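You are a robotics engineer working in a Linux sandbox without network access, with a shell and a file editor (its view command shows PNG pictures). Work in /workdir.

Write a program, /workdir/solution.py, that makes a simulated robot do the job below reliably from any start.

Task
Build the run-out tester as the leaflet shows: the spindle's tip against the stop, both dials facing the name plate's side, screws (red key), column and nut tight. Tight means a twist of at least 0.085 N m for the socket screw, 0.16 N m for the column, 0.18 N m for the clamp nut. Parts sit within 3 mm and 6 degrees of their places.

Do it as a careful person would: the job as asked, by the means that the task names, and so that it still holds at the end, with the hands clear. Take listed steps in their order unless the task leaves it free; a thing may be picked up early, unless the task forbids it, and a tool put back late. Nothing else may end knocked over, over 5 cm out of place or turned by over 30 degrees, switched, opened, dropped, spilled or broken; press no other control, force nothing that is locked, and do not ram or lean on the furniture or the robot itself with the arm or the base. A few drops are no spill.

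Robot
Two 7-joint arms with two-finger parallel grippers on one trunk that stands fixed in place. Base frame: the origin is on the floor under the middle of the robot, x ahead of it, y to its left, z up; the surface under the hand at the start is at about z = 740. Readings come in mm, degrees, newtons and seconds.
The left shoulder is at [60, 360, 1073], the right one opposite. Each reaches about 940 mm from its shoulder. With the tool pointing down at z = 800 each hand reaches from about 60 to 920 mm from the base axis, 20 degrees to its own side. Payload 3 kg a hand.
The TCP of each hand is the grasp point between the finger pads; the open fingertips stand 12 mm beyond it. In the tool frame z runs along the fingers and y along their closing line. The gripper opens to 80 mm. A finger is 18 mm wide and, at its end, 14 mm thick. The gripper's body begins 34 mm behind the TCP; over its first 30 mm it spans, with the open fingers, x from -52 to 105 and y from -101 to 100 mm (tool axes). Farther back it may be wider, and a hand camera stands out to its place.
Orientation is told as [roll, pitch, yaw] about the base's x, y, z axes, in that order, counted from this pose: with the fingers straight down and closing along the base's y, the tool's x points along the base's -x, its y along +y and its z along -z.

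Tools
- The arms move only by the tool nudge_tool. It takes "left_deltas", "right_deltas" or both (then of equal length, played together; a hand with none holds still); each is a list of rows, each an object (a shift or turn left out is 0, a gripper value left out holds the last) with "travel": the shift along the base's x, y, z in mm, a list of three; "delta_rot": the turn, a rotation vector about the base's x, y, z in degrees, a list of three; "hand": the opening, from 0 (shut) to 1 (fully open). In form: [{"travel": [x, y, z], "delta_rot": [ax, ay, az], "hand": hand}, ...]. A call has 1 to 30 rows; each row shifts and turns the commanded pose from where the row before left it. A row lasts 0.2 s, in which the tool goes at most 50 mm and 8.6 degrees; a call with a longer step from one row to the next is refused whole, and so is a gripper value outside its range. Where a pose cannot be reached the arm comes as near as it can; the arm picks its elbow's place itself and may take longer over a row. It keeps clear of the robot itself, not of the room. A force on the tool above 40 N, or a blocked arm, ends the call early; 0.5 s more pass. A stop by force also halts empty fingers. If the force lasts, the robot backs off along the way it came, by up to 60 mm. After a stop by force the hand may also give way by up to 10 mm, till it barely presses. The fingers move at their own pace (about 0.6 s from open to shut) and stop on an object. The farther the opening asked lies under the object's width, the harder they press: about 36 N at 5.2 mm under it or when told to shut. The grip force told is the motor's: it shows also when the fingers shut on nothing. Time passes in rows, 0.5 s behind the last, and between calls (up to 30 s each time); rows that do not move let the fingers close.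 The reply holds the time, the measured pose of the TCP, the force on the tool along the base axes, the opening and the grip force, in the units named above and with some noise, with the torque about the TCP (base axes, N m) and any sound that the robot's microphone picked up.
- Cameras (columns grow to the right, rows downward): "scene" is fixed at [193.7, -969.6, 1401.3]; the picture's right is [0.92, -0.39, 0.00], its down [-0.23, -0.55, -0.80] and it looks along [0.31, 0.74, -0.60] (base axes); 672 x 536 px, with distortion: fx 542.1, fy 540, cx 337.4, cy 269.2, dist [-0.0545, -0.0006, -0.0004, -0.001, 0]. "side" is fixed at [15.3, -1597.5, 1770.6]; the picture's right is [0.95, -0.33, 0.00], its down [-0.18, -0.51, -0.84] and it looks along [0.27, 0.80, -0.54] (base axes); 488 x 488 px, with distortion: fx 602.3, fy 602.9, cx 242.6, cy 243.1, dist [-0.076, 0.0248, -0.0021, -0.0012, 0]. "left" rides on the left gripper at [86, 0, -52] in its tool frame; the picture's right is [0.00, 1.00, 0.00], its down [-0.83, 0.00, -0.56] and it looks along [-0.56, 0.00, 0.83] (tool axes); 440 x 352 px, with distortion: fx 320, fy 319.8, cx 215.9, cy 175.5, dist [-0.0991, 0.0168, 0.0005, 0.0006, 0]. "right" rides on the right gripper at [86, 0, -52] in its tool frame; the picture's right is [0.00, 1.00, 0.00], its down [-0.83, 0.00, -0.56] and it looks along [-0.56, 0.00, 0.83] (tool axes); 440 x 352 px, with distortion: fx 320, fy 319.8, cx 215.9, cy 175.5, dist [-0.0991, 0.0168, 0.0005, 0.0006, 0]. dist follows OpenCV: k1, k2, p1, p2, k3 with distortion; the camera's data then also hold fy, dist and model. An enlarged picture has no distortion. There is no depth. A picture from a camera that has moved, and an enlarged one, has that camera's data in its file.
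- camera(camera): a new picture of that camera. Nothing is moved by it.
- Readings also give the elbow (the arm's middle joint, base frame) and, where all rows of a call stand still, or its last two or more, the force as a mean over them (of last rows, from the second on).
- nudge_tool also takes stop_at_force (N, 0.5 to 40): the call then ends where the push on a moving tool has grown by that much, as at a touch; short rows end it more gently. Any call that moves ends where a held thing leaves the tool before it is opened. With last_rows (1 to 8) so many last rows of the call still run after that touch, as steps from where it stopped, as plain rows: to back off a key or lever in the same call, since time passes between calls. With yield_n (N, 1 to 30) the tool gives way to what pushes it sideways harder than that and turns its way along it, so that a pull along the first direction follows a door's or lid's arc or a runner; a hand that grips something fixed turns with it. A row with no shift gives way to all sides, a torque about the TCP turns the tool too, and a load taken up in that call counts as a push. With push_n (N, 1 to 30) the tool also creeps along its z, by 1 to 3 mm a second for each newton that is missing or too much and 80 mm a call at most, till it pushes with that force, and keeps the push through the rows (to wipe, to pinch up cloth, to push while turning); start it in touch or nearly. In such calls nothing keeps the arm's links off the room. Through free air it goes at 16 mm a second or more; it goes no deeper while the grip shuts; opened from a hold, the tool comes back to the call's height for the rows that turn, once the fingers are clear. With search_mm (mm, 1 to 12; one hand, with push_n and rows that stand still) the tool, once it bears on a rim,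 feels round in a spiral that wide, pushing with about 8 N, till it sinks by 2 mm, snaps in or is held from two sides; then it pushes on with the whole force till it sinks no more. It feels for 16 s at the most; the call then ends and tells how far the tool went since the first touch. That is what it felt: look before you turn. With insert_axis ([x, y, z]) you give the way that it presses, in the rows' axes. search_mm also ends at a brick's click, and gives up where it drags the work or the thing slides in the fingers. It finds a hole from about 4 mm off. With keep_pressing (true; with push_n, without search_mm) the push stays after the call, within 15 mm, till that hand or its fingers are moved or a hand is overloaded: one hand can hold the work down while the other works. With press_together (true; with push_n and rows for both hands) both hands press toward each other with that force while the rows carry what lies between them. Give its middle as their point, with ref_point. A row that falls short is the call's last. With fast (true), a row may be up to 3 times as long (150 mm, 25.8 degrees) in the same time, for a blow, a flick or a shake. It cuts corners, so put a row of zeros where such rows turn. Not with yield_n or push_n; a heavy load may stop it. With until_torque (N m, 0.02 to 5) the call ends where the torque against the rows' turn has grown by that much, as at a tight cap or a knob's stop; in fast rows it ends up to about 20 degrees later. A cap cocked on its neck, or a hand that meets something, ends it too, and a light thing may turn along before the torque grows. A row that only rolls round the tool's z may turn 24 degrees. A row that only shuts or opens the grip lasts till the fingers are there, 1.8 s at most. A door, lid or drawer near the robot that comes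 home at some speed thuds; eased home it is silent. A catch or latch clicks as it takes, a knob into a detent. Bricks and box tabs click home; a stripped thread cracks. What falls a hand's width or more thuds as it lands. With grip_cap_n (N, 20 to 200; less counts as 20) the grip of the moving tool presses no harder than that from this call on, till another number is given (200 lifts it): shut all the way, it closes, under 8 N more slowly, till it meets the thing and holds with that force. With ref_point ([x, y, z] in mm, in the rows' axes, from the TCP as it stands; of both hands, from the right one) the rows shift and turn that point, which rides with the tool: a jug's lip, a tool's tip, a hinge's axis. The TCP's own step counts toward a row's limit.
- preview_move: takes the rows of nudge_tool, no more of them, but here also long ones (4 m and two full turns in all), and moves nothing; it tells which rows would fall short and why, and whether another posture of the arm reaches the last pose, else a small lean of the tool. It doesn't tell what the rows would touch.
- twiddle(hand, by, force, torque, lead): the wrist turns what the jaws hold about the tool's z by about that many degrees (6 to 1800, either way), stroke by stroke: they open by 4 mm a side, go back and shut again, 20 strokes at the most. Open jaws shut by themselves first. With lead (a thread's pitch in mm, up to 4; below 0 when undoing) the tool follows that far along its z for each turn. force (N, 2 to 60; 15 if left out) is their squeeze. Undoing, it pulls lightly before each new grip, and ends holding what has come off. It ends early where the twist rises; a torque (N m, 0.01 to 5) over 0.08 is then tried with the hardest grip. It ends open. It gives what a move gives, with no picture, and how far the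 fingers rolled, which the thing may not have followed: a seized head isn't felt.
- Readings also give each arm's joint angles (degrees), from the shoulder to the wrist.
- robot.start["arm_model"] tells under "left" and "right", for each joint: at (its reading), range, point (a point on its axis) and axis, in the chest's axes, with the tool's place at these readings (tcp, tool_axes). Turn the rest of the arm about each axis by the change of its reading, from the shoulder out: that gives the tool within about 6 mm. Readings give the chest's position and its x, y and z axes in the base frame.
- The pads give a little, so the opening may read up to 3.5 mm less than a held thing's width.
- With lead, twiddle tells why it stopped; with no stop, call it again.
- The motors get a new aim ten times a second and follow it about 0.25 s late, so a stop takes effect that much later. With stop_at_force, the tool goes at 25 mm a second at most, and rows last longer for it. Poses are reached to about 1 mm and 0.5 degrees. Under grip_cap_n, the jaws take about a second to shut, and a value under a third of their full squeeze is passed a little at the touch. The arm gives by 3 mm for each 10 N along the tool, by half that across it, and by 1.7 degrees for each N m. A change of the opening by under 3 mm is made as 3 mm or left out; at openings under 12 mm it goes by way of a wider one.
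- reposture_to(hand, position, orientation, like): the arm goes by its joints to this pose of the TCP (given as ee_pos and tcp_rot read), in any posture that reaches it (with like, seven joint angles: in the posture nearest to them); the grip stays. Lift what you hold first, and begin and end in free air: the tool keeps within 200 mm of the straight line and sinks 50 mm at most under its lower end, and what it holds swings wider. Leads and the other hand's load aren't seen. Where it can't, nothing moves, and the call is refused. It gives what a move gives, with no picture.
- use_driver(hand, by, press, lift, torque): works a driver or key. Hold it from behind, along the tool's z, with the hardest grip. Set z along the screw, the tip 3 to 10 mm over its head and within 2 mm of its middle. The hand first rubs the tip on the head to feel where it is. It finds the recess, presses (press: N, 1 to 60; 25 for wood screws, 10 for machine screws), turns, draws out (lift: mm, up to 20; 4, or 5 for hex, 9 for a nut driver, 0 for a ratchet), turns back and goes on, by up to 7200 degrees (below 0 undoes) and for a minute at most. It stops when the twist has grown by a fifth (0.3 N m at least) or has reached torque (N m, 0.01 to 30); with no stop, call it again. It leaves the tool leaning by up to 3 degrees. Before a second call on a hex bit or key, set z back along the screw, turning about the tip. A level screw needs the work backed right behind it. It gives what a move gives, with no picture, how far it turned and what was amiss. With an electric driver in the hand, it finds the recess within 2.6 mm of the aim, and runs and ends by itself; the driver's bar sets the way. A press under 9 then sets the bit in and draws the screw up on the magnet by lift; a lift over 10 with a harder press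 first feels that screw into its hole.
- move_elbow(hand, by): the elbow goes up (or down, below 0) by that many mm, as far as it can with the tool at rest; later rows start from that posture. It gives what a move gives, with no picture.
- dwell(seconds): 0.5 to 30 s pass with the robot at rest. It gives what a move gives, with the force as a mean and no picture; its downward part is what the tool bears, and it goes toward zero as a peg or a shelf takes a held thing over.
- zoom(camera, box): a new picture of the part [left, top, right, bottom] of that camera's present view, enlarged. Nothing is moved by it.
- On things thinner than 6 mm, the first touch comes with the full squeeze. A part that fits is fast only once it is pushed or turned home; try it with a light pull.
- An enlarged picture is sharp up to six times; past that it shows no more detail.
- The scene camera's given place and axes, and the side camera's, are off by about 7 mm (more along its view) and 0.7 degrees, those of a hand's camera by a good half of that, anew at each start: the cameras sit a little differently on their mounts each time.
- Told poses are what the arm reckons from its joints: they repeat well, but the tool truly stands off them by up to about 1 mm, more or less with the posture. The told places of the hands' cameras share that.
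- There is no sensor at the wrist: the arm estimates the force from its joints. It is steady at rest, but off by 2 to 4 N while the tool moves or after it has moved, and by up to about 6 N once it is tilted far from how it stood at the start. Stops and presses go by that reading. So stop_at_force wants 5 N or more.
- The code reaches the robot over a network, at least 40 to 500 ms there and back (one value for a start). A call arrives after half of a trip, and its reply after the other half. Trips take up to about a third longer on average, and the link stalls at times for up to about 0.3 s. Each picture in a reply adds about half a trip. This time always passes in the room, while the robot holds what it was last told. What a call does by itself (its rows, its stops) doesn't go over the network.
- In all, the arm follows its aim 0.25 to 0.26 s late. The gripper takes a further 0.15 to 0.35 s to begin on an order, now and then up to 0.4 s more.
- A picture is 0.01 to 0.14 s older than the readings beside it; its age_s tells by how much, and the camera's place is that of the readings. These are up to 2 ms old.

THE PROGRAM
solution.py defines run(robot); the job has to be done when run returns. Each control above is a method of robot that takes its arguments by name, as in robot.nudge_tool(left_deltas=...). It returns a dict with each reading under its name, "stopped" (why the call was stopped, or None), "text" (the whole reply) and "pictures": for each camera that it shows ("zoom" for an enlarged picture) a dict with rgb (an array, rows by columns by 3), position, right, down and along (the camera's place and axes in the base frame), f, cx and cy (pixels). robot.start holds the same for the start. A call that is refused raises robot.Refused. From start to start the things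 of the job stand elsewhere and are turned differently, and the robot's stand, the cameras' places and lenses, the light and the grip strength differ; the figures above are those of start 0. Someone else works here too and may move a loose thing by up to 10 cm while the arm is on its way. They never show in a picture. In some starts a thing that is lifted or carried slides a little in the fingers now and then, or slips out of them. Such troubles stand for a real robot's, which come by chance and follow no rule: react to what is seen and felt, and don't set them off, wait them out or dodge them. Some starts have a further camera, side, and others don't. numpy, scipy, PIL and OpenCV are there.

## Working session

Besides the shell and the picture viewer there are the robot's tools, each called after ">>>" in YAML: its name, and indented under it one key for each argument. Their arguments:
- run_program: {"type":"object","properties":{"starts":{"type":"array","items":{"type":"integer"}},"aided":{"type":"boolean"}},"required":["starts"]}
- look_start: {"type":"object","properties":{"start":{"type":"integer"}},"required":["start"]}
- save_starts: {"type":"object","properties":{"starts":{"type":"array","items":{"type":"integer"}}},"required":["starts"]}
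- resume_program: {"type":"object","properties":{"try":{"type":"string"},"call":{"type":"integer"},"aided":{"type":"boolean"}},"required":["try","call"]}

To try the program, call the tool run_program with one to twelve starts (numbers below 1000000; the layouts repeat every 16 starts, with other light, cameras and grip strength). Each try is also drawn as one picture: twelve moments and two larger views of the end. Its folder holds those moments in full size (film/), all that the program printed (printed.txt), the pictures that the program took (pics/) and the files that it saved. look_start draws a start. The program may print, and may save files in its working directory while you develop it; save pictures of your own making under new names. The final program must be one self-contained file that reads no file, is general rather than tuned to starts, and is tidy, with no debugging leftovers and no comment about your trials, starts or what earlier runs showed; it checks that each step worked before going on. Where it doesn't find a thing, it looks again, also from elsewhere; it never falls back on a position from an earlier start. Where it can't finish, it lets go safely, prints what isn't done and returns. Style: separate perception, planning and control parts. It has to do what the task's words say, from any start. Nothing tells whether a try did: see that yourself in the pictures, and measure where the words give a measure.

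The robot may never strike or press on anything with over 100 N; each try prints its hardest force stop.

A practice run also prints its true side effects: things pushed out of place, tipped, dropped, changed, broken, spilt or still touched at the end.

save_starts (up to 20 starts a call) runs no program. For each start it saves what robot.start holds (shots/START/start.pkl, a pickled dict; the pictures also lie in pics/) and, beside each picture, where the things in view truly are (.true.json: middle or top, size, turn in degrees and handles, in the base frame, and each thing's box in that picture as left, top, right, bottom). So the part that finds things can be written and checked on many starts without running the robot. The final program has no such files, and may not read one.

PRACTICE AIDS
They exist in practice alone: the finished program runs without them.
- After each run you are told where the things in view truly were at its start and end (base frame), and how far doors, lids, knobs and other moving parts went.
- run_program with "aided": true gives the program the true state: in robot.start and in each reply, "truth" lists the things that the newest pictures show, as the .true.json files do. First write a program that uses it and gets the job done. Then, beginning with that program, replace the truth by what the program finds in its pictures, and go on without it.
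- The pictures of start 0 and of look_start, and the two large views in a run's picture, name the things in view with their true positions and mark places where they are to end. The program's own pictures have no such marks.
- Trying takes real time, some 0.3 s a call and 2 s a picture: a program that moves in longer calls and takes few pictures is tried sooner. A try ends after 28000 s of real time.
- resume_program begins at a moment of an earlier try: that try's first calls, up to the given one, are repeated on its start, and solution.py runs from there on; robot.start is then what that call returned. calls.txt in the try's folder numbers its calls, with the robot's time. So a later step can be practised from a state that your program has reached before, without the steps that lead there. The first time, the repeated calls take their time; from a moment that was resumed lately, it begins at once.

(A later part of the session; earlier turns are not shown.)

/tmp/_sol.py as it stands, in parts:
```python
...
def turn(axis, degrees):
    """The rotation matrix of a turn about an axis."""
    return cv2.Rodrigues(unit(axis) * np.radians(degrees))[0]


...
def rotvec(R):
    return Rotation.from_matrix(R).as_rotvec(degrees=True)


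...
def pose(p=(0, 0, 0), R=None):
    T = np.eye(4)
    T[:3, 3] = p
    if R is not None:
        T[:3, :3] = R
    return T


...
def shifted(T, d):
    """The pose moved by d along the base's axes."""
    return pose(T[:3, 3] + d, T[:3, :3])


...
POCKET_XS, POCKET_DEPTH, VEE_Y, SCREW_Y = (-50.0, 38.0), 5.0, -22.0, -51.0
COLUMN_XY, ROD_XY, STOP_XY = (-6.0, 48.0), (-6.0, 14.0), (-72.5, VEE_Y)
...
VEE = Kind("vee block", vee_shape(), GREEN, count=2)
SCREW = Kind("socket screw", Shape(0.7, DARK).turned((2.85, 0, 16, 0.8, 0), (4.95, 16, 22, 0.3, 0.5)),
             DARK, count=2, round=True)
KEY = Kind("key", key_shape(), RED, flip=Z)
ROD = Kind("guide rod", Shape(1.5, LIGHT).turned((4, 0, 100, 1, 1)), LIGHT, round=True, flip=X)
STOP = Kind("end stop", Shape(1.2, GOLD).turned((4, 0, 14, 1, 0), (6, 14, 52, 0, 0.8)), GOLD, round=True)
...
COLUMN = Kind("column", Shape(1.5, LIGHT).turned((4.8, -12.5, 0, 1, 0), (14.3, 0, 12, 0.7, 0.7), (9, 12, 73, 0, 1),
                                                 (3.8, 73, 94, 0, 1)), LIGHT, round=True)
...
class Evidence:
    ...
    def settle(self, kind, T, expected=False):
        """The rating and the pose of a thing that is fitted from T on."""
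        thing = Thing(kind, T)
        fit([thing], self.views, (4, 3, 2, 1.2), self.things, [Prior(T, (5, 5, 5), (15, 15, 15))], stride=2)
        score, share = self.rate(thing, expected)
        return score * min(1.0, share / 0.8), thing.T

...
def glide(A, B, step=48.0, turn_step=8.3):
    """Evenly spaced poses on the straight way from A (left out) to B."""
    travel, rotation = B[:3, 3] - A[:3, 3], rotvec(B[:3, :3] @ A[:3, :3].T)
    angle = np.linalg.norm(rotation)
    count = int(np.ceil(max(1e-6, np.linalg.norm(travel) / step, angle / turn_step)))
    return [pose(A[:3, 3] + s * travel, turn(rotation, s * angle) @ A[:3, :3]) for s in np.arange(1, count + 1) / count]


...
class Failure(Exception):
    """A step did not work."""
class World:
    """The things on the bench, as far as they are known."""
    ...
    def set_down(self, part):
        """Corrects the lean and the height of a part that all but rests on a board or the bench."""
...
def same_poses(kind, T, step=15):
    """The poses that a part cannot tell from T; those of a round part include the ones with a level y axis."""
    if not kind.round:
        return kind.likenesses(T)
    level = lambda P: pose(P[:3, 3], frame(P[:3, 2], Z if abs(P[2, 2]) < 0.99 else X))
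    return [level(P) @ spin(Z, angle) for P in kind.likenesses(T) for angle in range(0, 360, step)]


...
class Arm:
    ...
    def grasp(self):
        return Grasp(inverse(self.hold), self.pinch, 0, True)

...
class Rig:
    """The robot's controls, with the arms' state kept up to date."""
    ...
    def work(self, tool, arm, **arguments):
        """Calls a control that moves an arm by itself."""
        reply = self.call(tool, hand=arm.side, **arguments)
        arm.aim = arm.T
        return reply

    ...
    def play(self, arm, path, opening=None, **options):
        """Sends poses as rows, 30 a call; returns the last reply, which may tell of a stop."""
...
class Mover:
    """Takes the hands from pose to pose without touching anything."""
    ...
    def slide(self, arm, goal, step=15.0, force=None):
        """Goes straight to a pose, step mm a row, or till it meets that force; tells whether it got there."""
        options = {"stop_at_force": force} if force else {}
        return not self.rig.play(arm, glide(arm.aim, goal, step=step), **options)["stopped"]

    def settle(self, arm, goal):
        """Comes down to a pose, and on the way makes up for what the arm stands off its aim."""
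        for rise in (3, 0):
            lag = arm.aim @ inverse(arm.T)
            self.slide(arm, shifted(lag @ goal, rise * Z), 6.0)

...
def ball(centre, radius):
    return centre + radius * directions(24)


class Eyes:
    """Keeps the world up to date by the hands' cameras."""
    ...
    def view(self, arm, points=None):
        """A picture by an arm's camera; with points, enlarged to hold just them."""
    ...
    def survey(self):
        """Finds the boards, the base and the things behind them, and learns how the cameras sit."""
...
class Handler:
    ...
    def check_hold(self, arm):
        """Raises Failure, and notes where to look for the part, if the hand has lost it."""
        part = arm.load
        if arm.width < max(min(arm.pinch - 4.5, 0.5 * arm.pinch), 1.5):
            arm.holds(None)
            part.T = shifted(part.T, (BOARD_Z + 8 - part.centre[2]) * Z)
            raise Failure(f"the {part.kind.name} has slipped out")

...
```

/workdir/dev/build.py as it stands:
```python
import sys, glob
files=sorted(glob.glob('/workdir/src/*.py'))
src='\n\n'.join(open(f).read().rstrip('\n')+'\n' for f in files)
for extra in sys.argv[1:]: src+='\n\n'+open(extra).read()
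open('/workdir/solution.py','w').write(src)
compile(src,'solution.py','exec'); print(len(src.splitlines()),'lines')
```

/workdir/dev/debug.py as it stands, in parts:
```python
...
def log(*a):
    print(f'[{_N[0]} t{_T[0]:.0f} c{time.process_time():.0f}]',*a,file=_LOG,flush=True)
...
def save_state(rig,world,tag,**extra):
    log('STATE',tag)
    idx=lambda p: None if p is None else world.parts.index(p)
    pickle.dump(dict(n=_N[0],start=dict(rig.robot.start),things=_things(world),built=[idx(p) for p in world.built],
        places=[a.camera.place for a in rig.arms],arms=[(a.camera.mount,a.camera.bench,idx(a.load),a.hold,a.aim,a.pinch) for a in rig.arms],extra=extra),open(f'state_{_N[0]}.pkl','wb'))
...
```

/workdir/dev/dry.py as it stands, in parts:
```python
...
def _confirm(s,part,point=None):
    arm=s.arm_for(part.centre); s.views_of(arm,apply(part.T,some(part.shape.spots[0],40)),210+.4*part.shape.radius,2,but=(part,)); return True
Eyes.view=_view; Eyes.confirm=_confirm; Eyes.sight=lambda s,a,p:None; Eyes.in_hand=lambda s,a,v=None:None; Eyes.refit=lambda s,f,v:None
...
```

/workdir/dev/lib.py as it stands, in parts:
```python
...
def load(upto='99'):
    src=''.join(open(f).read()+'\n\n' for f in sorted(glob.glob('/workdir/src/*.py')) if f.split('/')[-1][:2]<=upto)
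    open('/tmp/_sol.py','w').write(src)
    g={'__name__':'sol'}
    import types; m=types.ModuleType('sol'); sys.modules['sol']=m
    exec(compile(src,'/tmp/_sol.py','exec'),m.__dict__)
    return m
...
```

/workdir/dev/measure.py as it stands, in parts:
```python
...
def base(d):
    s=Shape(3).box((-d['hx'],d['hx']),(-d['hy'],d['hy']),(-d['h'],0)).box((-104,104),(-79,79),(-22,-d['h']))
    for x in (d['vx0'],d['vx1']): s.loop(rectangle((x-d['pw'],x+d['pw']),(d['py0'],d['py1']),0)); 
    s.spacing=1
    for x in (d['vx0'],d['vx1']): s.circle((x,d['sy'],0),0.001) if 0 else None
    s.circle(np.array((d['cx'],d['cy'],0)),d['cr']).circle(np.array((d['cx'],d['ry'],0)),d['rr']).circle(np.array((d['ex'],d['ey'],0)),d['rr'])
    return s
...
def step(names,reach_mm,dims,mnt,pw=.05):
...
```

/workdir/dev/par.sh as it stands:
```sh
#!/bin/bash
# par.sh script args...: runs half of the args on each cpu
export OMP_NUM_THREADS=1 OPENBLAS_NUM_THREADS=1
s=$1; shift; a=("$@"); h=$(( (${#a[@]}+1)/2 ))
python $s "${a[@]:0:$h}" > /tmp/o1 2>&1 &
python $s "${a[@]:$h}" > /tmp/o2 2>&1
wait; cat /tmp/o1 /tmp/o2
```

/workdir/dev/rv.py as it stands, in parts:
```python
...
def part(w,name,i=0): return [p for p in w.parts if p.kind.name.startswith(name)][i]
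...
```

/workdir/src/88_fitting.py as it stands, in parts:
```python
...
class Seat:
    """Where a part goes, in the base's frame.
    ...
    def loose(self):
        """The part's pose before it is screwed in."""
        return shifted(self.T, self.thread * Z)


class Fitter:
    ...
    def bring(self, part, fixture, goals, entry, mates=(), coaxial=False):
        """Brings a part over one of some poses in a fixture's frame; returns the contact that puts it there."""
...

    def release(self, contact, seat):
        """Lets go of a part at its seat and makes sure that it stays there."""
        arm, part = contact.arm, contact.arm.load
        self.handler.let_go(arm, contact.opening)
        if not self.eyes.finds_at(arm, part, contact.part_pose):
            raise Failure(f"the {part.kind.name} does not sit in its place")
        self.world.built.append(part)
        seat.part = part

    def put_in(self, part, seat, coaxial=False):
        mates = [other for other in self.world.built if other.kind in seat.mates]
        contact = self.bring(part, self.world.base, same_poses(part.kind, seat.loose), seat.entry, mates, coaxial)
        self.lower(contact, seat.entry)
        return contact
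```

```bash
cd /workdir && python - <<'E'
import sys,re; sys.path.insert(0,'dev'); from edit import sub
sub('dev/dry.py',("2,but=(part,)); return True","2,but=(part,)); s.world.set_down(part); return True"))
E
(C=9 dev/par.sh dev/dry.py $(seq 0 15) > /tmp/dry.txt 2>&1 &) ; cat src/30_view.py
```

```text
# ======================================================================================
# Perception: pictures
# ======================================================================================

PIXEL_ORIGIN = 0.5
EDGE_CONTRAST = 5.0
DIRECTIONS = 8


@dataclass(eq=False)
class Thing:
    """Something in the room. T is its pose, or None while its place is not known."""
    kind: Kind
    T: np.ndarray = None
    score: float = 0.0

    @property
    def shape(self):
        return self.kind.shape

    @property
    def centre(self):
        return apply(self.T, self.shape.centre)

    def distance_to(self, other):
        points = np.vstack([self.shape.skin[::3], self.shape.cores])
        return float(other.shape.distance(apply(inverse(other.T) @ self.T, points)).min())


def ramp(x, low, high):
    return np.clip((x - low) / (high - low), 0, 1)


def colour_norm(d):
    """The size of a colour difference, with hue counting more than brightness."""
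    grey = d.mean(axis=-1)
    return np.sqrt(grey ** 2 + 1.5 * ((d - grey[..., None]) ** 2).sum(axis=-1))


def edge_quality(along, across):
    """From 0 to 1: how surely a change of colour along a normal is an edge with that normal."""
    clean = np.maximum(along - 0.7 * across - 1.0, 0)
    return clean ** 2 / (clean ** 2 + EDGE_CONTRAST ** 2) * (0.7 + 0.3 * clean / (clean + 25))


def tints(rgb, blur):
    """Redness, greenness and brightness on a log scale; shade changes only the last."""
    r, g, b = np.moveaxis(np.log(cv2.GaussianBlur(rgb.astype(np.float32), (0, 0), blur) + 4), -1, 0)
    return np.stack([r - b, g - (r + b) / 2, (r + g + b) / 3], axis=-1)


class Camera:
    """A hand's camera: its told place in the tool's frame, its offset from that, and the bench's tint in it."""

    def __init__(self, place):
        self.place, self.mount = place, np.eye(4)
        self.bench = np.zeros(3, np.float32)

    def balance(self, rgb):
        """Finds the bench's tint in a wide picture: it is common there, and so is the boards' redder one."""
        t = tints(rgb, 1.5).reshape(-1, 3)
        counts, reds, greens = np.histogram2d(t[:, 0], t[:, 1], (80, 60), ((-0.4, 1.2), (-0.25, 0.35)))
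        counts = cv2.GaussianBlur(counts, (0, 0), 1.5)
        both = counts[:-18] * np.sqrt(counts[18:])
        i, j = np.unravel_index(both.argmax(), both.shape)
        near = (np.abs(t[:, 0] - reds[i]) < 0.07) & (np.abs(t[:, 1] - greens[j]) < 0.035)
        self.bench = np.median(t[near], axis=0)


class View:
    """One picture with its camera. hands are the robot's hands as things, the camera's own first."""

    def __init__(self, picture, camera, hands):
        self.rgb, self.camera, self.hands = np.asarray(picture["rgb"]), camera, hands
        u, _, vt = np.linalg.svd(np.column_stack([picture["right"], picture["down"], picture["along"]]))
        self.told = pose(apply(hands[0].T, camera.place), u @ vt)
        self.f = np.array([picture["f"], picture.get("fy", picture["f"])], float)
        self.c = np.array([picture["cx"], picture["cy"]], float)
        self.dist = np.asarray(picture.get("dist", np.zeros(5)), float)
        self.size = np.array(self.rgb.shape[1::-1])
        self.tones = np.sqrt(cv2.GaussianBlur(self.rgb.astype(np.float32), (0, 0), 0.7) + 6) * 16
        self.place()

    def place(self, correction=np.eye(4)):
        self.T = correction @ self.told @ self.camera.mount
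        self.eye = self.T[:3, 3]

    def project(self, points):
        """Pixel positions of base-frame points; points behind the camera land far outside."""
        q = (points - self.eye) @ self.T[:3, :3]
        z = np.maximum(q[..., 2], 1e-3)
        x, y = q[..., 0] / z, q[..., 1] / z
        if self.dist.any():
            k1, k2, p1, p2, _ = self.dist
            r2 = np.minimum(x * x + y * y, 1.5)
            g = 1 + r2 * (k1 + r2 * k2)
            x, y = x * g + 2 * p1 * x * y + p2 * (r2 + 2 * x * x), y * g + p1 * (r2 + 2 * y * y) + 2 * p2 * x * y
        return np.clip(np.stack([x, y], axis=-1) * self.f + self.c - PIXEL_ORIGIN, -9999, 9999)

    def rays(self, pixels):
        K = np.array([[self.f[0], 0, self.c[0]], [0, self.f[1], self.c[1]], [0, 0, 1]])
        pixels = np.asarray(pixels, float).reshape(-1, 1, 2) + PIXEL_ORIGIN
        xy = cv2.undistortPoints(pixels, K, self.dist)[:, 0]
        return unit(np.column_stack([xy, np.ones(len(xy))]) @ self.T[:3, :3].T)

    def on_level(self, pixels, z):
        """Where the sight lines of pixels meet a level plane."""
        rays = self.rays(pixels)
        return self.eye + rays * ((z - self.eye[2]) / np.minimum(rays[:, 2], -1e-3))[:, None]

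    def inside(self, pixels, margin=0):
        return ((pixels >= margin) & (pixels <= self.size - 1 - margin)).all(axis=-1)

    def scale(self, point):
        """Pixels per millimetre at a point."""
        return self.f[0] / max((point - self.eye) @ self.T[:3, 2], 1.0)

    def sees(self, points, others=(), but=None):
        """Which points are in the picture and not behind the hands or other things, but one."""
        seen = self.inside(self.project(points), 3)
        if seen.any():
            middle = points.mean(0)
            spread = np.linalg.norm(points - middle, axis=1).max()
            sight = unit(self.eye - middle)
            for thing, shrink in [(t, -1.0) for t in self.hands] + [(t, 0.7) for t in others]:
                off = thing.centre - middle
                if seen.any() and thing is not but and np.linalg.norm(off - sight * max(off @ sight, 0)) < spread + thing.shape.radius:
                    back = inverse(thing.T)
                    seen[seen] = ~thing.shape.hides(apply(back, points[seen]), apply(back, self.eye), shrink)
        return seen

    def silhouette(self, things, grow=0):
        """A mask of the pixels that things cover, grown or shrunk by some pixels."""
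        mask = np.zeros(self.size[::-1], np.uint8)
        for thing in things:
            for hull, _ in thing.shape.solids:
                corners = apply(thing.T, hull.points[hull.vertices])
                corners = corners[(corners - self.eye) @ self.T[:3, 2] > 25]
                if len(corners) > 2:
                    cv2.fillConvexPoly(mask, cv2.convexHull(np.rint(self.project(corners)).astype(np.int32)), 1)
        kernel = np.ones((2 * abs(int(grow)) + 1,) * 2, np.uint8)
        return (cv2.dilate if grow > 0 else cv2.erode)(mask, kernel).astype(bool)

    def colours(self, boards=()):
        """For each pixel and each colour, from 0 to 1: how much the pixel is of that colour."""
        red, green, bright = np.moveaxis(tints(self.rgb, 0.9 if self.dist.any() else 1.4) - self.camera.bench, -1, 0)
        wooden = self.silhouette(boards, -2)
        maps = np.zeros((*red.shape, len(COLOURS)), np.float32)
        maps[..., GREEN] = ramp(green - 0.15 * red, 0.12, 0.32) * ramp(-red, -0.4, -0.1)
        maps[..., GOLD] = ramp(green, 0.04, 0.14) * ramp(red, 0.35, 0.7)
        maps[..., BLUE] = ramp(-red, 0.45, 0.75) * (1 - maps[..., GREEN])
        maps[..., RED] = ramp(-green, 0.2, 0.4) * ramp(red, 0.3, 0.6)
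        plain = np.clip(1 - maps.sum(axis=-1), 0, 1)
        neutral = plain * np.where(wooden, ramp(-red, -0.38, -0.15), ramp(-red - green, 0.04, 0.15))
        maps[..., WOOD] = plain * ramp(red, 0.2, 0.38)
        maps[..., BENCH] = np.clip(plain - neutral - maps[..., WOOD], 0, 1) * ramp(bright, -1.2, -0.8)
        maps[..., GREY] = neutral
        maps[..., LIGHT] = np.maximum(neutral * ramp(bright, -1.0, -0.5), plain * ramp(bright, 0.5, 0.7))
        maps[..., DARK] = plain * ramp(-bright, 0.3, 0.7) * np.maximum(neutral, 0.6 * ramp(-bright, 1.2, 1.9))
        return maps

    def contrast(self, pixels, normals, reach, step):
        """Edge strength along the normals, from -reach to reach steps, and across them."""
        offsets = np.arange(-reach - 1, reach + 2) * step
        across = normals[:, ::-1] * (1, -1)
        image = self.tones if step <= 1 else cv2.GaussianBlur(self.tones, (0, 0), 0.5 * step)
        lanes = [sample(image, (pixels + across * side * step)[:, None] + offsets[None, :, None] * normals[:, None])
                 for side in (-1, 0, 1)]
        mean = sum(lanes) / 3
        return colour_norm(mean[:, 2:] - mean[:, :-2]), colour_norm(lanes[2] - lanes[0])[:, 1:-1]


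def sample(image, pixels):
    """An image's values at a grid of pixel positions."""
    u, v = pixels[..., 0].astype(np.float32), pixels[..., 1].astype(np.float32)
    planes = [image[..., i:i + 4] for i in range(0, image.shape[2], 4)] if image.ndim == 3 else [image]
    return np.dstack([cv2.remap(np.ascontiguousarray(plane), u, v, cv2.INTER_LINEAR, borderMode=cv2.BORDER_REPLICATE)
                      for plane in planes])


class Patch:
    """A view redrawn on a plane through the pose T, with res mm to a cell.

    layers holds, for each edge direction and then for each colour, how well each cell shows it."""

    def __init__(self, view, colours, covered, T, res, half):
        self.view, self.T, self.res, self.half = view, T, res, np.broadcast_to(half, 2)
        u, v = np.meshgrid(*(np.arange(-n, n + 1) * res for n in self.half))
        self.points = apply(T, np.dstack([u, v, 0 * u]))
        pixels = view.project(self.points)
        blur = 0.4 * res * view.scale(T[:3, 3])
        soften = lambda image: cv2.GaussianBlur(image, (0, 0), blur) if blur > 0.7 else image
        self.valid = view.inside(pixels, 1) & (sample(covered.astype(np.float32), pixels)[..., 0] < 0.5)
        tones = sample(soften(view.tones), pixels)
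        gain = 0.25 * max(1.0, 0.4 / blur) ** 0.7
        du, dv = (gain * cv2.Sobel(tones, cv2.CV_32F, *order) for order in ((1, 0), (0, 1)))
        angles = np.pi * np.arange(DIRECTIONS) / DIRECTIONS
        along = np.stack([colour_norm(du * np.float32(np.cos(a)) + dv * np.float32(np.sin(a))) for a in angles])
        strongest = along.max(axis=0)
        ridge = ramp(strongest / (cv2.blur(strongest, (5, 5)) + 1), 0.8, 1.3)
        edges = ridge * edge_quality(0.7 * along, np.roll(along, DIRECTIONS // 2, axis=0))
        edges = [0.3 * e + 0.7 * cv2.dilate(e, np.ones((3, 3), np.uint8)) for e in edges]
        self.layers = np.concatenate([edges, np.moveaxis(sample(soften(colours), pixels), -1, 0)])
        self.blank(~self.valid)

    def blank(self, cells):
        self.valid &= ~cells
        self.layers[:, cells] = 0.25

    def cells(self, points):
        """Where the sight lines of points cross the patch, in cells from its middle."""
        back = inverse(self.T)
        eye, points = apply(back, self.view.eye), apply(back, points)
        return (eye[:2] + (points[..., :2] - eye[:2]) * eye[2] / (eye[2] - points[..., 2:])) / self.res


def direction_layer(along):
    """The layer that shows edges which run along these 2D vectors."""
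    return np.rint(np.arctan2(along[..., 0], -along[..., 1]) * DIRECTIONS / np.pi).astype(int) % DIRECTIONS
```

```bash
cd /workdir && python - <<'E'
import sys,re; sys.path.insert(0,'dev'); from edit import sub
sub('src/88_fitting.py',('''    def release(self, contact, seat):''','''    def tip_in(self, contact):
        """Sets a vee block into its pocket, which has no lead-in: one corner first, and that into the pocket's corner."""
        arm = contact.arm
        side = max((-1, 1), key=lambda sign: -(contact.part_pose[:3, 0] * sign) @ contact.T[:3, 2])
        corner = np.array([7.0 * side, 15, 0])

        def tool(tilt, inward, height):
            lean = turn(X, -tilt) @ turn(Y, side * tilt)
            return contact.part_pose @ pose(corner + (-side * inward, -inward, POCKET_DEPTH + height), lean) @ pose(-corner) @ contact.grasp.T

        self.mover.slide(arm, tool(5, 1.5, 7))
        self.mover.settle(arm, tool(5, 1.5, 2))
        self.mover.slide(arm, shifted(arm.aim, -7 * Z), 1.5, 6.0)
        stages = [tool(5, 1.5, 0), tool(5, -1.8, 0), tool(4, -0.6, 0), tool(0, 0, 0), tool(0, 0, 0)]
        path = [T for A, B in zip(stages, stages[1:]) for T in glide(A, B, 0.6, 1.0)]
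        start = arm.aim
        self.rig.play(arm, [pose(start[:3, 3] + (T - stages[0])[:3, 3], T[:3, :3] @ stages[0][:3, :3].T @ start[:3, :3])
                            for T in path], push_n=9, insert_axis=[0, 0, -1])

    def release(self, contact, seat):'''))
E
cat > dev/x_exp.py <<'E'
def run(robot):
    rig,world=Rig(robot),World(); mover=Mover(rig,world); eyes=Eyes(rig,world,mover); h=Handler(rig,world,mover,eyes); f=Fitter(rig,world,mover,eyes,h)
    def attempt(step):
        for k in range(3):
            try: return step()
            except Failure as e:
                log('FAIL',e)
                for a in rig.arms:
                    if a.load:
                        with contextlib.suppress(Failure): h.check_hold(a)
        raise Failure('gave up')
    def pickpart(kind): return next((a.load for a in rig.arms if a.load and a.load.kind is kind),None) or min(world.loose(kind),key=lambda p:p.T is None)
    def put(seat):
        log('=====',seat.kind.name)
        attempt(lambda: f.release(f.put_in(pickpart(seat.kind),seat),seat))
    def vee(seat):
        c=f.bring(pickpart(VEE),world.base,[seat.T],5); f.tip_in(c); log('tipped',(c.arm.T-c.T)[:3,3].round(1),rotvec(c.arm.T[:3,:3]@c.T[:3,:3].T).round(1))
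        if c.arm.T[2,3]-c.T[2,3]>2: mover.slide(c.arm,shifted(c.T,15*Z)); raise Failure('not in')
        f.release(c,seat)
    def A():
        for x in POCKET_XS: attempt(lambda: vee(Seat(VEE,pose((x,VEE_Y,-5)),5)))
        seats=[Seat(SCREW,pose((x,SCREW_Y,-11.6)),9.4,6.6,(VEE,)) for x in POCKET_XS]
        for s in seats: put(s)
        key=world.loose(KEY)[0]; s=seats[0]
        c=attempt(lambda: f.bring(key,world.base,[pose((POCKET_XS[0],SCREW_Y,17),turn(Z,a)) for a in range(0,360,30)],0,[s.part],True)); arm=c.arm
        mover.settle(arm,shifted(c.T,6*Z)); log('hold',arm.hold[:3,3],arm.hold[:3,2]); save_state(rig,world,'key over screw',side=arm.side)
        for k in range(2):
            rig.work('use_driver',arm,by=3600,press=10,lift=5,torque=0.2); eyes.view(arm,ball(s.part.centre,25))
    def B():
        put(Seat(ROD,pose((*ROD_XY,-14)),14)); put(Seat(STOP,pose((*STOP_XY,-14)),14))
        s=Seat(COLUMN,pose((*COLUMN_XY,0)),0,12.5); col=world.loose(COLUMN)[0]
        c=attempt(lambda: f.bring(col,world.base,same_poses(COLUMN,s.loose),0,(),True)); arm=c.arm
        mover.settle(arm,shifted(c.T,4*Z)); log('hold',arm.hold[:3,3],arm.hold[:3,2]); save_state(rig,world,'column over hole',side=arm.side)
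        mover.slide(arm,shifted(arm.aim,-12*Z),1.5,8.0); log('left',arm.T[2,3]-c.T[2,3])
        rig.work('twiddle',arm,by=90,force=20,torque=0.3,lead=1.5); eyes.view(arm)
        rig.work('twiddle',arm,by=360,force=20,torque=0.3,lead=1.5); eyes.view(arm)
    try:
        eyes.survey(); save_state(rig,world,'surveyed')
        A() if abs(world.base.T[0,3]-561)+abs(world.base.T[1,3]+5)<6 else B()
    except Exception: log(traceback.format_exc())
    log('end MB',resource.getrusage(0).ru_maxrss//1000)
E
sleep 420; cat /tmp/o1 /tmp/o2 | uniq | cut -c1-140;  python dev/build.py dev/debug.py dev/x_exp.py
```

```text
== layout 0
   plan clamp nut tilt0 8s None
   aside clamp nut 1s 1.5 r w32 o44 lean30 c0.8 | r w32 o44 lean30 c0.5
   sim 630s calls 370 pics 58 repost 91 cpu 60
== layout 1
   plan socket screw tilt82 6s None
   aside socket screw 1s 5.6 l w10 o22 lean8 c2.1 | l w10 o14 lean8 c1.6
   aside spindle 2s 1.5 l w8 o20 lean15 c0.1 | l w8 o20 lean4 c0.3
   sim 660s calls 394 pics 62 repost 94 cpu 48
== layout 2
   plan socket screw tilt82 5s 9.7 l w6 o13 lean8 c2.3 | r w10 o22 lean0 c0.0 HO lean52
   plan socket screw tilt82 1s None
   aside socket screw 1s 4.6 l w10 o22 lean0 c0.1 | l w10 o22 lean4 c0.2 rough
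   sim 593s calls 355 pics 58 repost 87 cpu 31
== layout 3
   plan socket screw tilt82 1s None
   aside socket screw 2s None
   FAIL socket screw: no grasp of the socket screw was found @bring>fetch>uncover
   plan socket screw tilt82 1s None
   aside socket screw 2s None
   FAIL socket screw: no grasp of the socket screw was found @bring>fetch>uncover
   plan socket screw tilt82 1s None
   aside socket screw 2s None
   FAIL socket screw: no grasp of the socket screw was found @bring>fetch>uncover
   plan clamp nut tilt0 6s None
   aside clamp nut 1s 1.5 r w32 o44 lean15 c1.1 | r w32 o44 lean15 c0.1
   sim 606s calls 353 pics 60 repost 90 cpu 62
== layout 4
   plan socket screw tilt82 1s None
   aside socket screw 2s 6.2 l w21 o33 lean0 c0.2 | l w21 o33 lean3 c0.6 rough
   sim 593s calls 362 pics 58 repost 87 cpu 36
== layout 5
   plan socket screw tilt82 4s None
   aside socket screw 6s 5.5 l w23 o35 lean20 c0.6 | l w23 o35 lean24 c0.5 rough
   plan clamp nut tilt41 3s None
   aside clamp nut 4s 3.2 r w32 o44 lean21 c2.0 | r w32 o44 lean18 c0.2
   FAIL clamp nut: no clear way was found @bring>fetch>pick>travel
   sim 612s calls 369 pics 62 repost 89 cpu 50
== layout 6
   sim 545s calls 322 pics 56 repost 70 cpu 27
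== layout 7
   FAIL vee block: no clear way was found @bring>travel
   plan socket screw tilt82 1s None
   aside socket screw 1s 4.6 l w12 o24 lean0 c0.3 | l w12 o24 lean0 c0.0 rough
   sim 507s calls 326 pics 56 repost 72 cpu 28
== layout 8
   plan socket screw tilt82 1s None
   aside socket screw 3s 5.1 l w20 o32 lean0 c0.8 | l w20 o32 lean1 c0.1 rough
   plan socket screw tilt82 4s None
   aside socket screw 1s 3.3 l w14 o26 lean0 c0.1 | l w14 o26 lean0 c0.0 rough
   aside dial 3s 3.3 r w41 o48 lean4 c1.7 | r w41 o53 lean30 c0.6
   sim 664s calls 394 pics 64 repost 93 cpu 43
== layout 9
   plan socket screw tilt82 1s None
   aside socket screw 2s 4.0 l w8 o20 lean0 c0.0 | l w8 o20 lean3 c0.3 rough
   plan socket screw tilt82 5s 9.8 l w10 o22 lean22 c1.7 | l w10 o22 lean60 c6.5
   sim 582s calls 353 pics 58 repost 81 cpu 43
== layout 10
   plan socket screw tilt82 6s 10.8 l w6 o18 lean8 c2.7 | r w10 o22 lean0 c0.0 HO lean52
   aside dial 2s 4.3 r w8 o20 lean18 c0.9 | r w8 o20 lean15 c0.2
   plan column tilt95 2s None
   aside column 4s None
   aside washer 1s 1.4 r w28 o40 lean0 c0.4 | r w28 o40 lean0 c0.1
   plan column tilt95 2s None
   aside column 3s None
   FAIL column: no grasp of the column was found @bring>fetch>uncover
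   plan column tilt95 2s None
   aside column 3s None
   FAIL column: no grasp of the column was found @bring>fetch>uncover
   plan column tilt95 2s None
   aside column 3s None
   FAIL column: no grasp of the column was found @bring>fetch>uncover
   plan clamp nut tilt0 5s None
   aside clamp nut 4s 1.2 r w32 o44 lean15 c0.9 | r w32 o44 lean15 c0.1
   sim 650s calls 381 pics 66 repost 97 cpu 72
== layout 11
   plan vee block tilt90 2s 11.2 l w53 o65 lean30 c1.7 | r w30 o42 lean30 c1.6 HO lean52
   aside vee block 1s 3.3 l w30 o42 lean30 c1.0 | l w30 o42 lean30 c0.6
   plan socket screw tilt82 6s 10.7 l w6 o18 lean7 c1.6 | r w10 o22 lean15 c0.6 HO lean52
   plan socket screw tilt103 1s None
   aside socket screw 2s None
   FAIL socket screw: no grasp of the socket screw was found @bring>fetch>uncover
   plan socket screw tilt103 1s None
   aside socket screw 2s None
   FAIL socket screw: no grasp of the socket screw was found @bring>fetch>uncover
   plan socket screw tilt103 1s None
   aside socket screw 2s None
   FAIL socket screw: no grasp of the socket screw was found @bring>fetch>uncover
   plan dial tilt90 2s None
   aside dial 1s 5.5 r w41 o53 lean0 c2.3 | r w41 o53 lean0 c0.0
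   sim 618s calls 365 pics 60 repost 89 cpu 54
== layout 12
   plan socket screw tilt82 6s 10.1 l w10 o17 lean22 c1.9 | l w10 o22 lean60 c6.6
   sim 540s calls 331 pics 56 repost 74 cpu 54
== layout 13
  missing socket screw
   sim 468s calls 276 pics 48 repost 65 cpu 20
== layout 14
   plan socket screw tilt82 1s None
   aside socket screw 1s 5.7 l w21 o33 lean0 c0.1 | l w21 o33 lean2 c0.3 rough
   sim 589s calls 352 pics 58 repost 80 cpu 38
== layout 15
   sim 564s calls 332 pics 56 repost 78 cpu 29
2664 lines
```

>>> run_program:
  starts: [6,12]

```text
start 6: the program ran to its end; ended at 430 s after 191 calls; force stops 0; side effects: tee key is still touched; picture: runs/019_start6/film.png
truly, at the start (base frame, mm): tester base middle [561.0, -5.0, 751.0], turned -175.0 degrees; vee block middle [389.0, 191.0, 767.0], turned 57.0 degrees; vee block middle [539.0, 463.0, 767.0], turned 18.0 degrees; end stop middle [542.0, 299.0, 782.0], turned -83.0 degrees; guide rod middle [549.0, 239.0, 800.0], turned -83.0 degrees; test spindle middle [623.0, 334.0, 770.0], turned -174.0 degrees; height sleeve middle [483.0, -406.0, 775.0], turned -61.0 degrees; gauge arm middle [423.0, -260.0, 766.0], turned 180.0 degrees; thrust washer middle [370.0, -134.0, 744.0], turned 105.0 degrees; dial indicator middle [686.0, -302.0, 756.0], turned 105.0 degrees; dial indicator middle [359.0, -254.0, 760.0], turned 114.0 degrees; socket screw middle [574.0, 392.0, 754.0], turned 134.0 degrees; socket screw middle [470.0, 326.0, 754.0], turned -163.0 degrees; column middle [563.0, -435.0, 761.0], turned -122.0 degrees; clamp nut middle [386.0, -385.0, 760.0], turned -22.0 degrees; red tee key middle [435.0, 225.0, 806.0], turned -83.0 degrees
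truly, at the end (base frame, mm): tester base middle [561.0, -5.0, 751.0], turned -175.0 degrees; vee block middle [520.0, 25.0, 774.0], turned -175.0 degrees; vee block middle [607.0, 33.0, 774.0], turned -175.0 degrees; end stop middle [545.0, 299.0, 782.0], turned -82.0 degrees; guide rod middle [553.0, 240.0, 800.0], turned -82.0 degrees; test spindle middle [626.0, 335.0, 770.0], turned -173.0 degrees; height sleeve middle [483.0, -406.0, 775.0], turned -61.0 degrees; gauge arm middle [423.0, -260.0, 766.0], turned 180.0 degrees; thrust washer middle [370.0, -134.0, 744.0], turned 105.0 degrees; dial indicator middle [686.0, -302.0, 756.0], turned 105.0 degrees; dial indicator middle [359.0, -254.0, 760.0], turned 114.0 degrees; socket screw middle [518.0, 42.0, 767.0], turned 80.0 degrees; socket screw middle [606.0, 50.0, 762.0], turned -40.0 degrees; column middle [563.0, -435.0, 761.0], turned -122.0 degrees; clamp nut middle [386.0, -385.0, 760.0], turned -22.0 degrees; red tee key middle [607.0, 50.0, 832.0], turned 140.0 degrees

start 12: the program ran to its end; ended at 267 s after 132 calls; force stops 0; side effects: none; picture: runs/019_start12/film.png
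truly, at the start (base frame, mm): tester base middle [449.0, 22.0, 751.0], turned -12.0 degrees; vee block middle [621.0, 354.0, 763.0], turned 53.0 degrees; vee block middle [542.0, 437.0, 767.0], turned -69.0 degrees; end stop middle [478.0, 277.0, 782.0], turned -87.0 degrees; guide rod middle [481.0, 217.0, 800.0], turned -87.0 degrees; test spindle middle [561.0, 307.0, 770.0], turned 37.0 degrees; height sleeve middle [485.0, -115.0, 754.0], turned 3.0 degrees; gauge arm middle [354.0, -225.0, 766.0], turned 179.0 degrees; thrust washer middle [513.0, -243.0, 754.0], turned 43.0 degrees; dial indicator middle [595.0, -327.0, 759.0], turned -16.0 degrees; dial indicator middle [593.0, -152.0, 763.0], turned -107.0 degrees; socket screw middle [527.0, 397.0, 754.0], turned -20.0 degrees; socket screw middle [502.0, 350.0, 754.0], turned 159.0 degrees; column middle [404.0, -479.0, 751.0], turned -58.0 degrees; clamp nut middle [389.0, -351.0, 760.0], turned 13.0 degrees; red tee key middle [366.0, 211.0, 806.0], turned -87.0 degrees
truly, at the end (base frame, mm): tester base middle [457.0, 19.0, 751.0], turned -10.0 degrees; vee block middle [621.0, 354.0, 763.0], turned 53.0 degrees; vee block middle [542.0, 437.0, 767.0], turned -69.0 degrees; end stop middle [382.0, 11.0, 774.0], turned -127.0 degrees; guide rod middle [454.0, 34.0, 798.0], turned -179.0 degrees; test spindle middle [561.0, 307.0, 770.0], turned 35.0 degrees; height sleeve middle [485.0, -115.0, 754.0], turned 3.0 degrees; gauge arm middle [354.0, -225.0, 766.0], turned 179.0 degrees; thrust washer middle [513.0, -243.0, 754.0], turned 43.0 degrees; dial indicator middle [595.0, -327.0, 759.0], turned -16.0 degrees; dial indicator middle [593.0, -152.0, 763.0], turned -107.0 degrees; column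 middle [460.0, 68.0, 807.0], turned -126.0 degrees; clamp nut middle [389.0, -351.0, 760.0], turned 13.0 degrees; red tee key middle [366.0, 211.0, 806.0], turned -87.0 degrees; vee board middle [451.0, 301.0, 770.0], turned -87.0 degrees; navy work t-shirt middle [742.0, 103.0, 784.0], its own corners (two of the hem, then the upper outer ends) [[648.0, 94.0, 743.0], [752.0, 121.0, 742.0], [661.0, -26.0, 752.0], [673.0, 162.0, 741.0]], the middle of its top edge [852.0, 70.0, 745.0], 12% lying open
```

```bash
cd /workdir && grep -v "survey\|sight\|confirm" runs/019_start6/log.txt | cut -c1-420; echo; grep -v "survey\|sight\|confirm" runs/019_start12/log.txt | cut -c1-420
```

```text
[11 t16 c4] base [559.3, -3.6, 762.7] z[-0.0, 0.0, 1.0] yaw-175 [('vee board', 1.5, [512.0, 323.0], 97), ('vee board', 1.29, [513.0, -318.0], 91), ('leaflet', 2.11, [705.0, -351.0], -92), ('rag', 0.0, [781.0, 83.0], 0)]
[41 t96 c35] plan vee block 0.5 l w14 o26 lean25 c0.5 G[0.0, -2.0, 22.0] | l w14 o26 lean0 c0.0 G[0.0, -2.0, 22.0]
[48 t106 c35] gripped w 13.9 missed [-0.6 -0.1 -0.3] F [-1.7 -0.7  1.7]
[50 t107 c35] in_hand 0.69 [-0.0, -0.1, -0.3] [ 0.  -0.5  0.1]
[56 t113 c35] in_hand 0.61 [-0.1, 0.1, 0.0] [ 0.1 -0.6 -0. ]
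[56 t113 c35] refit 0.55 [0.1 0.  0.8] [-0.03 -0.11  0.14]
[60 t119 c35]     nudge_tool l 5 {'stop_at_force': 6.0} F [0.4, 1.3, 0.7] Tz 0.04 w 13.9 z 784.9 yaw -85 :: stopped in row 5 (left hand): FORCE; 
[61 t124 c35]     nudge_tool l 19 {'push_n': 9, 'insert_axis': [0, 0, -1]} F [-0.2, 0.1, 6.4] Tz 0.08 w 13.9 z 779.1 yaw -85 :: 
[61 t124 c35] tipped [-0.1 -0.4 -0. ] [-0.5 -0.2 -0.1]
[65 t128 c35] finds_at vee block True 0.72
[69 t136 c36] plan vee block 1.4 l w30 o42 lean0 c0.8 G[0.0, 0.0, 27.0] | l w30 o42 lean0 c0.0 G[0.0, 0.0, 27.0]
[78 t151 c36] gripped w 29.9 missed [0.7 0.6 0.2] F [-0.1 -1.3  0.3]
[80 t153 c36] in_hand 0.63 [-0.3, -0.1, -0.6] [ 0.2  0.1 -0.3]
[86 t162 c36] in_hand 0.56 [-0.0, 0.2, 0.1] [-0.   0.2 -0.4]
[86 t162 c36] refit 0.58 [0.4 0.  0. ] [ 0.02  0.01 -0.2 ]
[90 t167 c36]     nudge_tool l 5 {'stop_at_force': 6.0} F [0.9, -0.7, 0.4] Tz 0.12 w 29.9 z 789.8 yaw -175 :: stopped in row 4 (left hand): FORCE; 
[91 t172 c36]     nudge_tool l 21 {'push_n': 9, 'insert_axis': [0, 0, -1]} F [-4.1, 0.9, 8.0] Tz 0.17 w 29.9 z 784.2 yaw -175 :: 
[91 t172 c36] tipped [-0.7 -0.   0.1] [0.2 0.1 0.1]
[95 t176 c36] finds_at vee block True 0.70
[95 t176 c36] ===== socket screw
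[100 t187 c40] plan socket screw 7.0 l w10 o22 lean37 c1.0 G[8.0, 0.0, 21.0] | l w10 o22 lean45 c4.3 G[8.0, 0.0, 21.0]
[107 t199 c40] gripped w 8.5 missed [-0.6  0.6  1. ] F [-0.6 -0.1  3.4]
[109 t200 c40] in_hand 0.64 [-1.6, 0.2, 2.0] [-0.2 -7.2  0.1]
[115 t208 c40] in_hand 0.45 [-0.3, -0.1, 0.2] [ 0.  -1.4  0. ]
[115 t208 c40] refit 0.58 [-0.2  0.6 -0.3] [-0.04  0.19  0.  ]
[115 t208 c40] offset [-0.7  -1.29  0.  ]
[118 t212 c40]     nudge_tool l 7 {'stop_at_force': 8.0} F [-1.8, -2.2, 0.9] Tz -0.11 w 8.5 z 790.5 yaw -115 :: stopped in row 4 (left hand): FORCE; 
[119 t219 c40]     nudge_tool l 3 {'push_n': 12, 'search_mm': 4, 'insert_axis': [0, 0, -1]} F [-1.0, -1.8, 1.1] Tz -0.25 w 8.5 z 780.4 yaw -115 :: the left tool went since the first touch: [-1.9, -0.4, -10.0] | stopped in row 3 (left hand): it sank and bears again, or is held from two sides; 
[119 t219 c40] lowered [-1.3 -1.1  1.1] [-0.4 -0.1 -0.3] F [-1.  -1.8  1.1]
[123 t222 c40] finds_at socket screw True 0.71
[123 t222 c40] ===== socket screw
[128 t229 c48] plan socket screw 8.1 l w6 o18 lean8 c0.1 G[10.0, 0.0, 3.0] | r w10 o22 lean0 c0.0 G[0.0, 0.0, 27.0] | HO lean52 [420. -90. 860.]
[135 t245 c49] gripped w 3.2 missed [0.1 0.4 0.8] F [-0.2 -1.  -0.1]
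[137 t246 c49] in_hand 0.60 [-0.4, 0.0, -0.4] [-0.  -0.7  0. ]
[142 t253 c49] in_hand 0.61 [0.2, 0.0, 0.2] [-0.   0.1 -0. ]
[148 t260 c49] gripped w 8.7 missed [-0.7 -0.2  0. ] F [ 2.   2.1 -0.1]
[153 t267 c49] in_hand 0.72 [0.5, 0.1, -0.2] [-0.1  0.9 -0. ]
[158 t270 c49] in_hand 0.62 [0.3, -0.1, -0.1] [0.  1.3 0. ]
[158 t270 c49] refit 0.54 [-0.5 -0.6 -0.3] [ 0.06 -0.08  0.08]
[158 t270 c49] offset [ 0.18 -0.06  0.  ]
[161 t275 c49]     nudge_tool r 7 {'stop_at_force': 8.0} F [0.9, 1.0, 0.0] Tz 0.0 w 8.7 z 783.5 yaw 95 :: stopped in row 7 (right hand): FORCE; 
[161 t275 c49] lowered [-0.4 -0.1 -0.2] [-0.3 -0.   0.1] F [0.9 1.  0. ]
[165 t278 c49] finds_at socket screw True 0.56
[170 t288 c50] plan key 0.6 l w15 o27 lean5 c0.6 G[0.0, 0.0, 108.0] | l w15 o27 lean0 c0.0 G[0.0, 0.0, 108.0]
[177 t298 c50] gripped w 14.6 missed [ 0.3 -0.2 -0.4] F [-2.5  0.1 -0.7]
[179 t299 c50] in_hand 0.61 [0.7, -0.1, 0.4] [ 1.3 -0.8  0.2]
[185 t306 c50] in_hand 0.59 [0.2, 0.1, 0.3] [0.1 0.4 0.2]
[185 t306 c50] refit 0.48 [1.  0.3 0.5] [ 0.04 -0.09 -0.  ]
[185 t306 c50] offset [0.41 1.06 0.  ]
[187 t308 c50] hold [  0.4394149   -2.50245323 107.75736135] [ 0.00670482  0.0239075  -0.99969169]
[187 t308 c50] STATE key over screw
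[188 t375 c50]     use_driver l 0 {'hand': 'left', 'by': 3600, 'press': 10, 'lift': 5, 'torque': 0.2} F [-0.2, 0.6, -0.9] Tz -0.02 w 14.3 z 888.7 yaw 124 :: turned: 472.0
[190 t429 c50]     use_driver l 0 {'hand': 'left', 'by': 3600, 'press': 10, 'lift': 5, 'torque': 0.2} F [-1.6, -1.5, 0.0] Tz -0.09 w 14.3 z 882.8 yaw 140 :: turned: 1210.0
[191 t429 c50] end MB 464

[11 t16 c4] base [453.2, 16.5, 762.2] z[0.0, 0.0, 1.0] yaw168 [('vee board', 1.54, [460.0, 295.0], 95), ('vee board', 1.43, [444.0, -283.0], 90), ('leaflet', 2.28, [708.0, -332.0], -92), ('rag', 0.0, [731.0, 71.0], 0)]
[37 t60 c33] ===== guide rod
[41 t94 c34] plan guide rod 0.0 l w8 o20 lean0 c0.0 G[0.0, 0.0, 89.0] | l w8 o20 lean0 c0.0 G[0.0, 0.0, 89.0]
[48 t104 c34] gripped w 8.0 missed [ 0.2  0.9 -0.2] F [ 0.7 -2.9  2.5]
[50 t106 c34] in_hand 0.57 [0.0, 0.0, -0.1] [-0.1 -0.3 -0. ]
[56 t111 c34] in_hand 0.65 [-0.4, 0.0, 0.2] [0.  0.1 0. ]
[56 t111 c34] refit 0.65 [0.1 0.1 0.5] [ 0.   -0.07  0.  ]
[59 t116 c34] lowered [ 0.3 -0.3 -0.8] [ 0. -0.  0.] F [-0.1  0.6  4.5]
[63 t120 c34] finds_at guide rod True 0.61
[63 t120 c34] ===== end stop
[67 t127 c35] plan end stop 0.0 l w12 o24 lean0 c0.0 G[0.0, 0.0, 44.0] | l w12 o24 lean0 c0.0 G[0.0, 0.0, 44.0]
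[74 t138 c35] gripped w 12.0 missed [ 0.   0.2 -0. ] F [-0.7  0.5  1.8]
[76 t140 c35] in_hand 0.68 [-0.0, 0.0, 0.5] [-0.1 -0.7 -0. ]
[82 t144 c35] in_hand 0.64 [-0.4, -0.0, 0.3] [-0.1  0.  -0. ]
[82 t144 c35] refit 0.56 [ 0.8  0.  -0.5] [ 0.04 -0.01  0.07]
[85 t149 c35] lowered [ 0.2 -0.2 -0.2] [-0.5 -0.1  0. ] F [ 1.2 -2.5  5.5]
[89 t153 c35] finds_at end stop True 0.77
[94 t164 c42] plan column 4.3 r w18 o30 lean20 c0.3 G[3.0, 0.0, 25.0] | l w18 o30 lean0 c0.1 G[0.0, 0.0, 65.0] | HO lean47 [ 420. -180.  860.]
[101 t179 c42] gripped w 17.4 missed [0.2 0.8 0.9] F [1.4 0.9 0. ]
[103 t180 c42] in_hand 0.40 [-0.1, -0.2, 0.1] [ 0.1  0.6 -0.2]
[108 t187 c42] in_hand 0.45 [1.2, -0.0, -1.5] [ 0.  -3.5  0. ]
[114 t195 c42] gripped w 17.8 missed [-0.1 -0.1  0.4] F [ 0.9 -0.3  2.8]
[119 t201 c42] in_hand 0.57 [3.4, -0.0, -1.2] [ 0.  -2.9  0. ]
[125 t207 c42] in_hand 0.47 [-0.3, 0.1, 0.6] [0.2 0.5 0. ]
[125 t207 c42] refit 0.65 [-0.6 -0.   0. ] [-0.09 -0.04 -0.07]
[127 t209 c42] hold [ 0.31999129 -0.15825736 64.71174143] [ 0.04122881  0.00312644 -0.99914484]
[127 t209 c42] STATE column over hole
[128 t212 c42]     nudge_tool l 8 {'stop_at_force': 8.0} F [0.4, -2.7, -1.5] Tz 0.23 w 17.8 z 833.0 yaw -56 :: stopped in row 8 (left hand): FORCE; 
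[128 t212 c42] left -6.20389830203942
[129 t219 c42]     twiddle l 0 {'hand': 'left', 'by': 90, 'force': 20, 'torque': 0.3, 'lead': 1.5} F [-1.1, -3.3, -0.1] Tz 0.07 w 29.0 z 832.7 yaw -147 :: fingers rolled: 90.0 | strokes: 2
[131 t267 c43]     twiddle l 0 {'hand': 'left', 'by': 360, 'force': 20, 'torque': 0.3, 'lead': 1.5} F [0.2, -2.3, 0.2] Tz 0.0 w 79.5 z 829.4 yaw -147 :: fingers rolled: 360.0 | strokes: 4
[132 t267 c43] end MB 527
```

```bash
cd /workdir && ls runs/019_start12 runs/019_start12/film; tail -6 runs/019_start12/calls.txt | cut -c1-300; tail -5 runs/019_start6/calls.txt | cut -c1-300; python dev/rv.py 019_start12:124:133 019_start6:184:192
```

```text
runs/019_start12:
calls.txt
film
film.png
log.txt
pics
printed.txt
solution.py
state_127.pkl
state_37.pkl
views.pkl

runs/019_start12/film:
00_0s.png
01_14s.png
02_31s.png
03_48s.png
04_60s.png
05_103s.png
06_116s.png
07_141s.png
08_159s.png
09_182s.png
10_219s.png
11_267s.png
127 209.3 s nudge_tool
128 211.6 s nudge_tool
129 218.9 s twiddle
130 219.0 s camera
131 266.6 s twiddle
132 266.8 s camera
187 308.1 s nudge_tool
188 374.9 s use_driver
189 375.0 s zoom
190 429.3 s use_driver
191 429.5 s zoom
```

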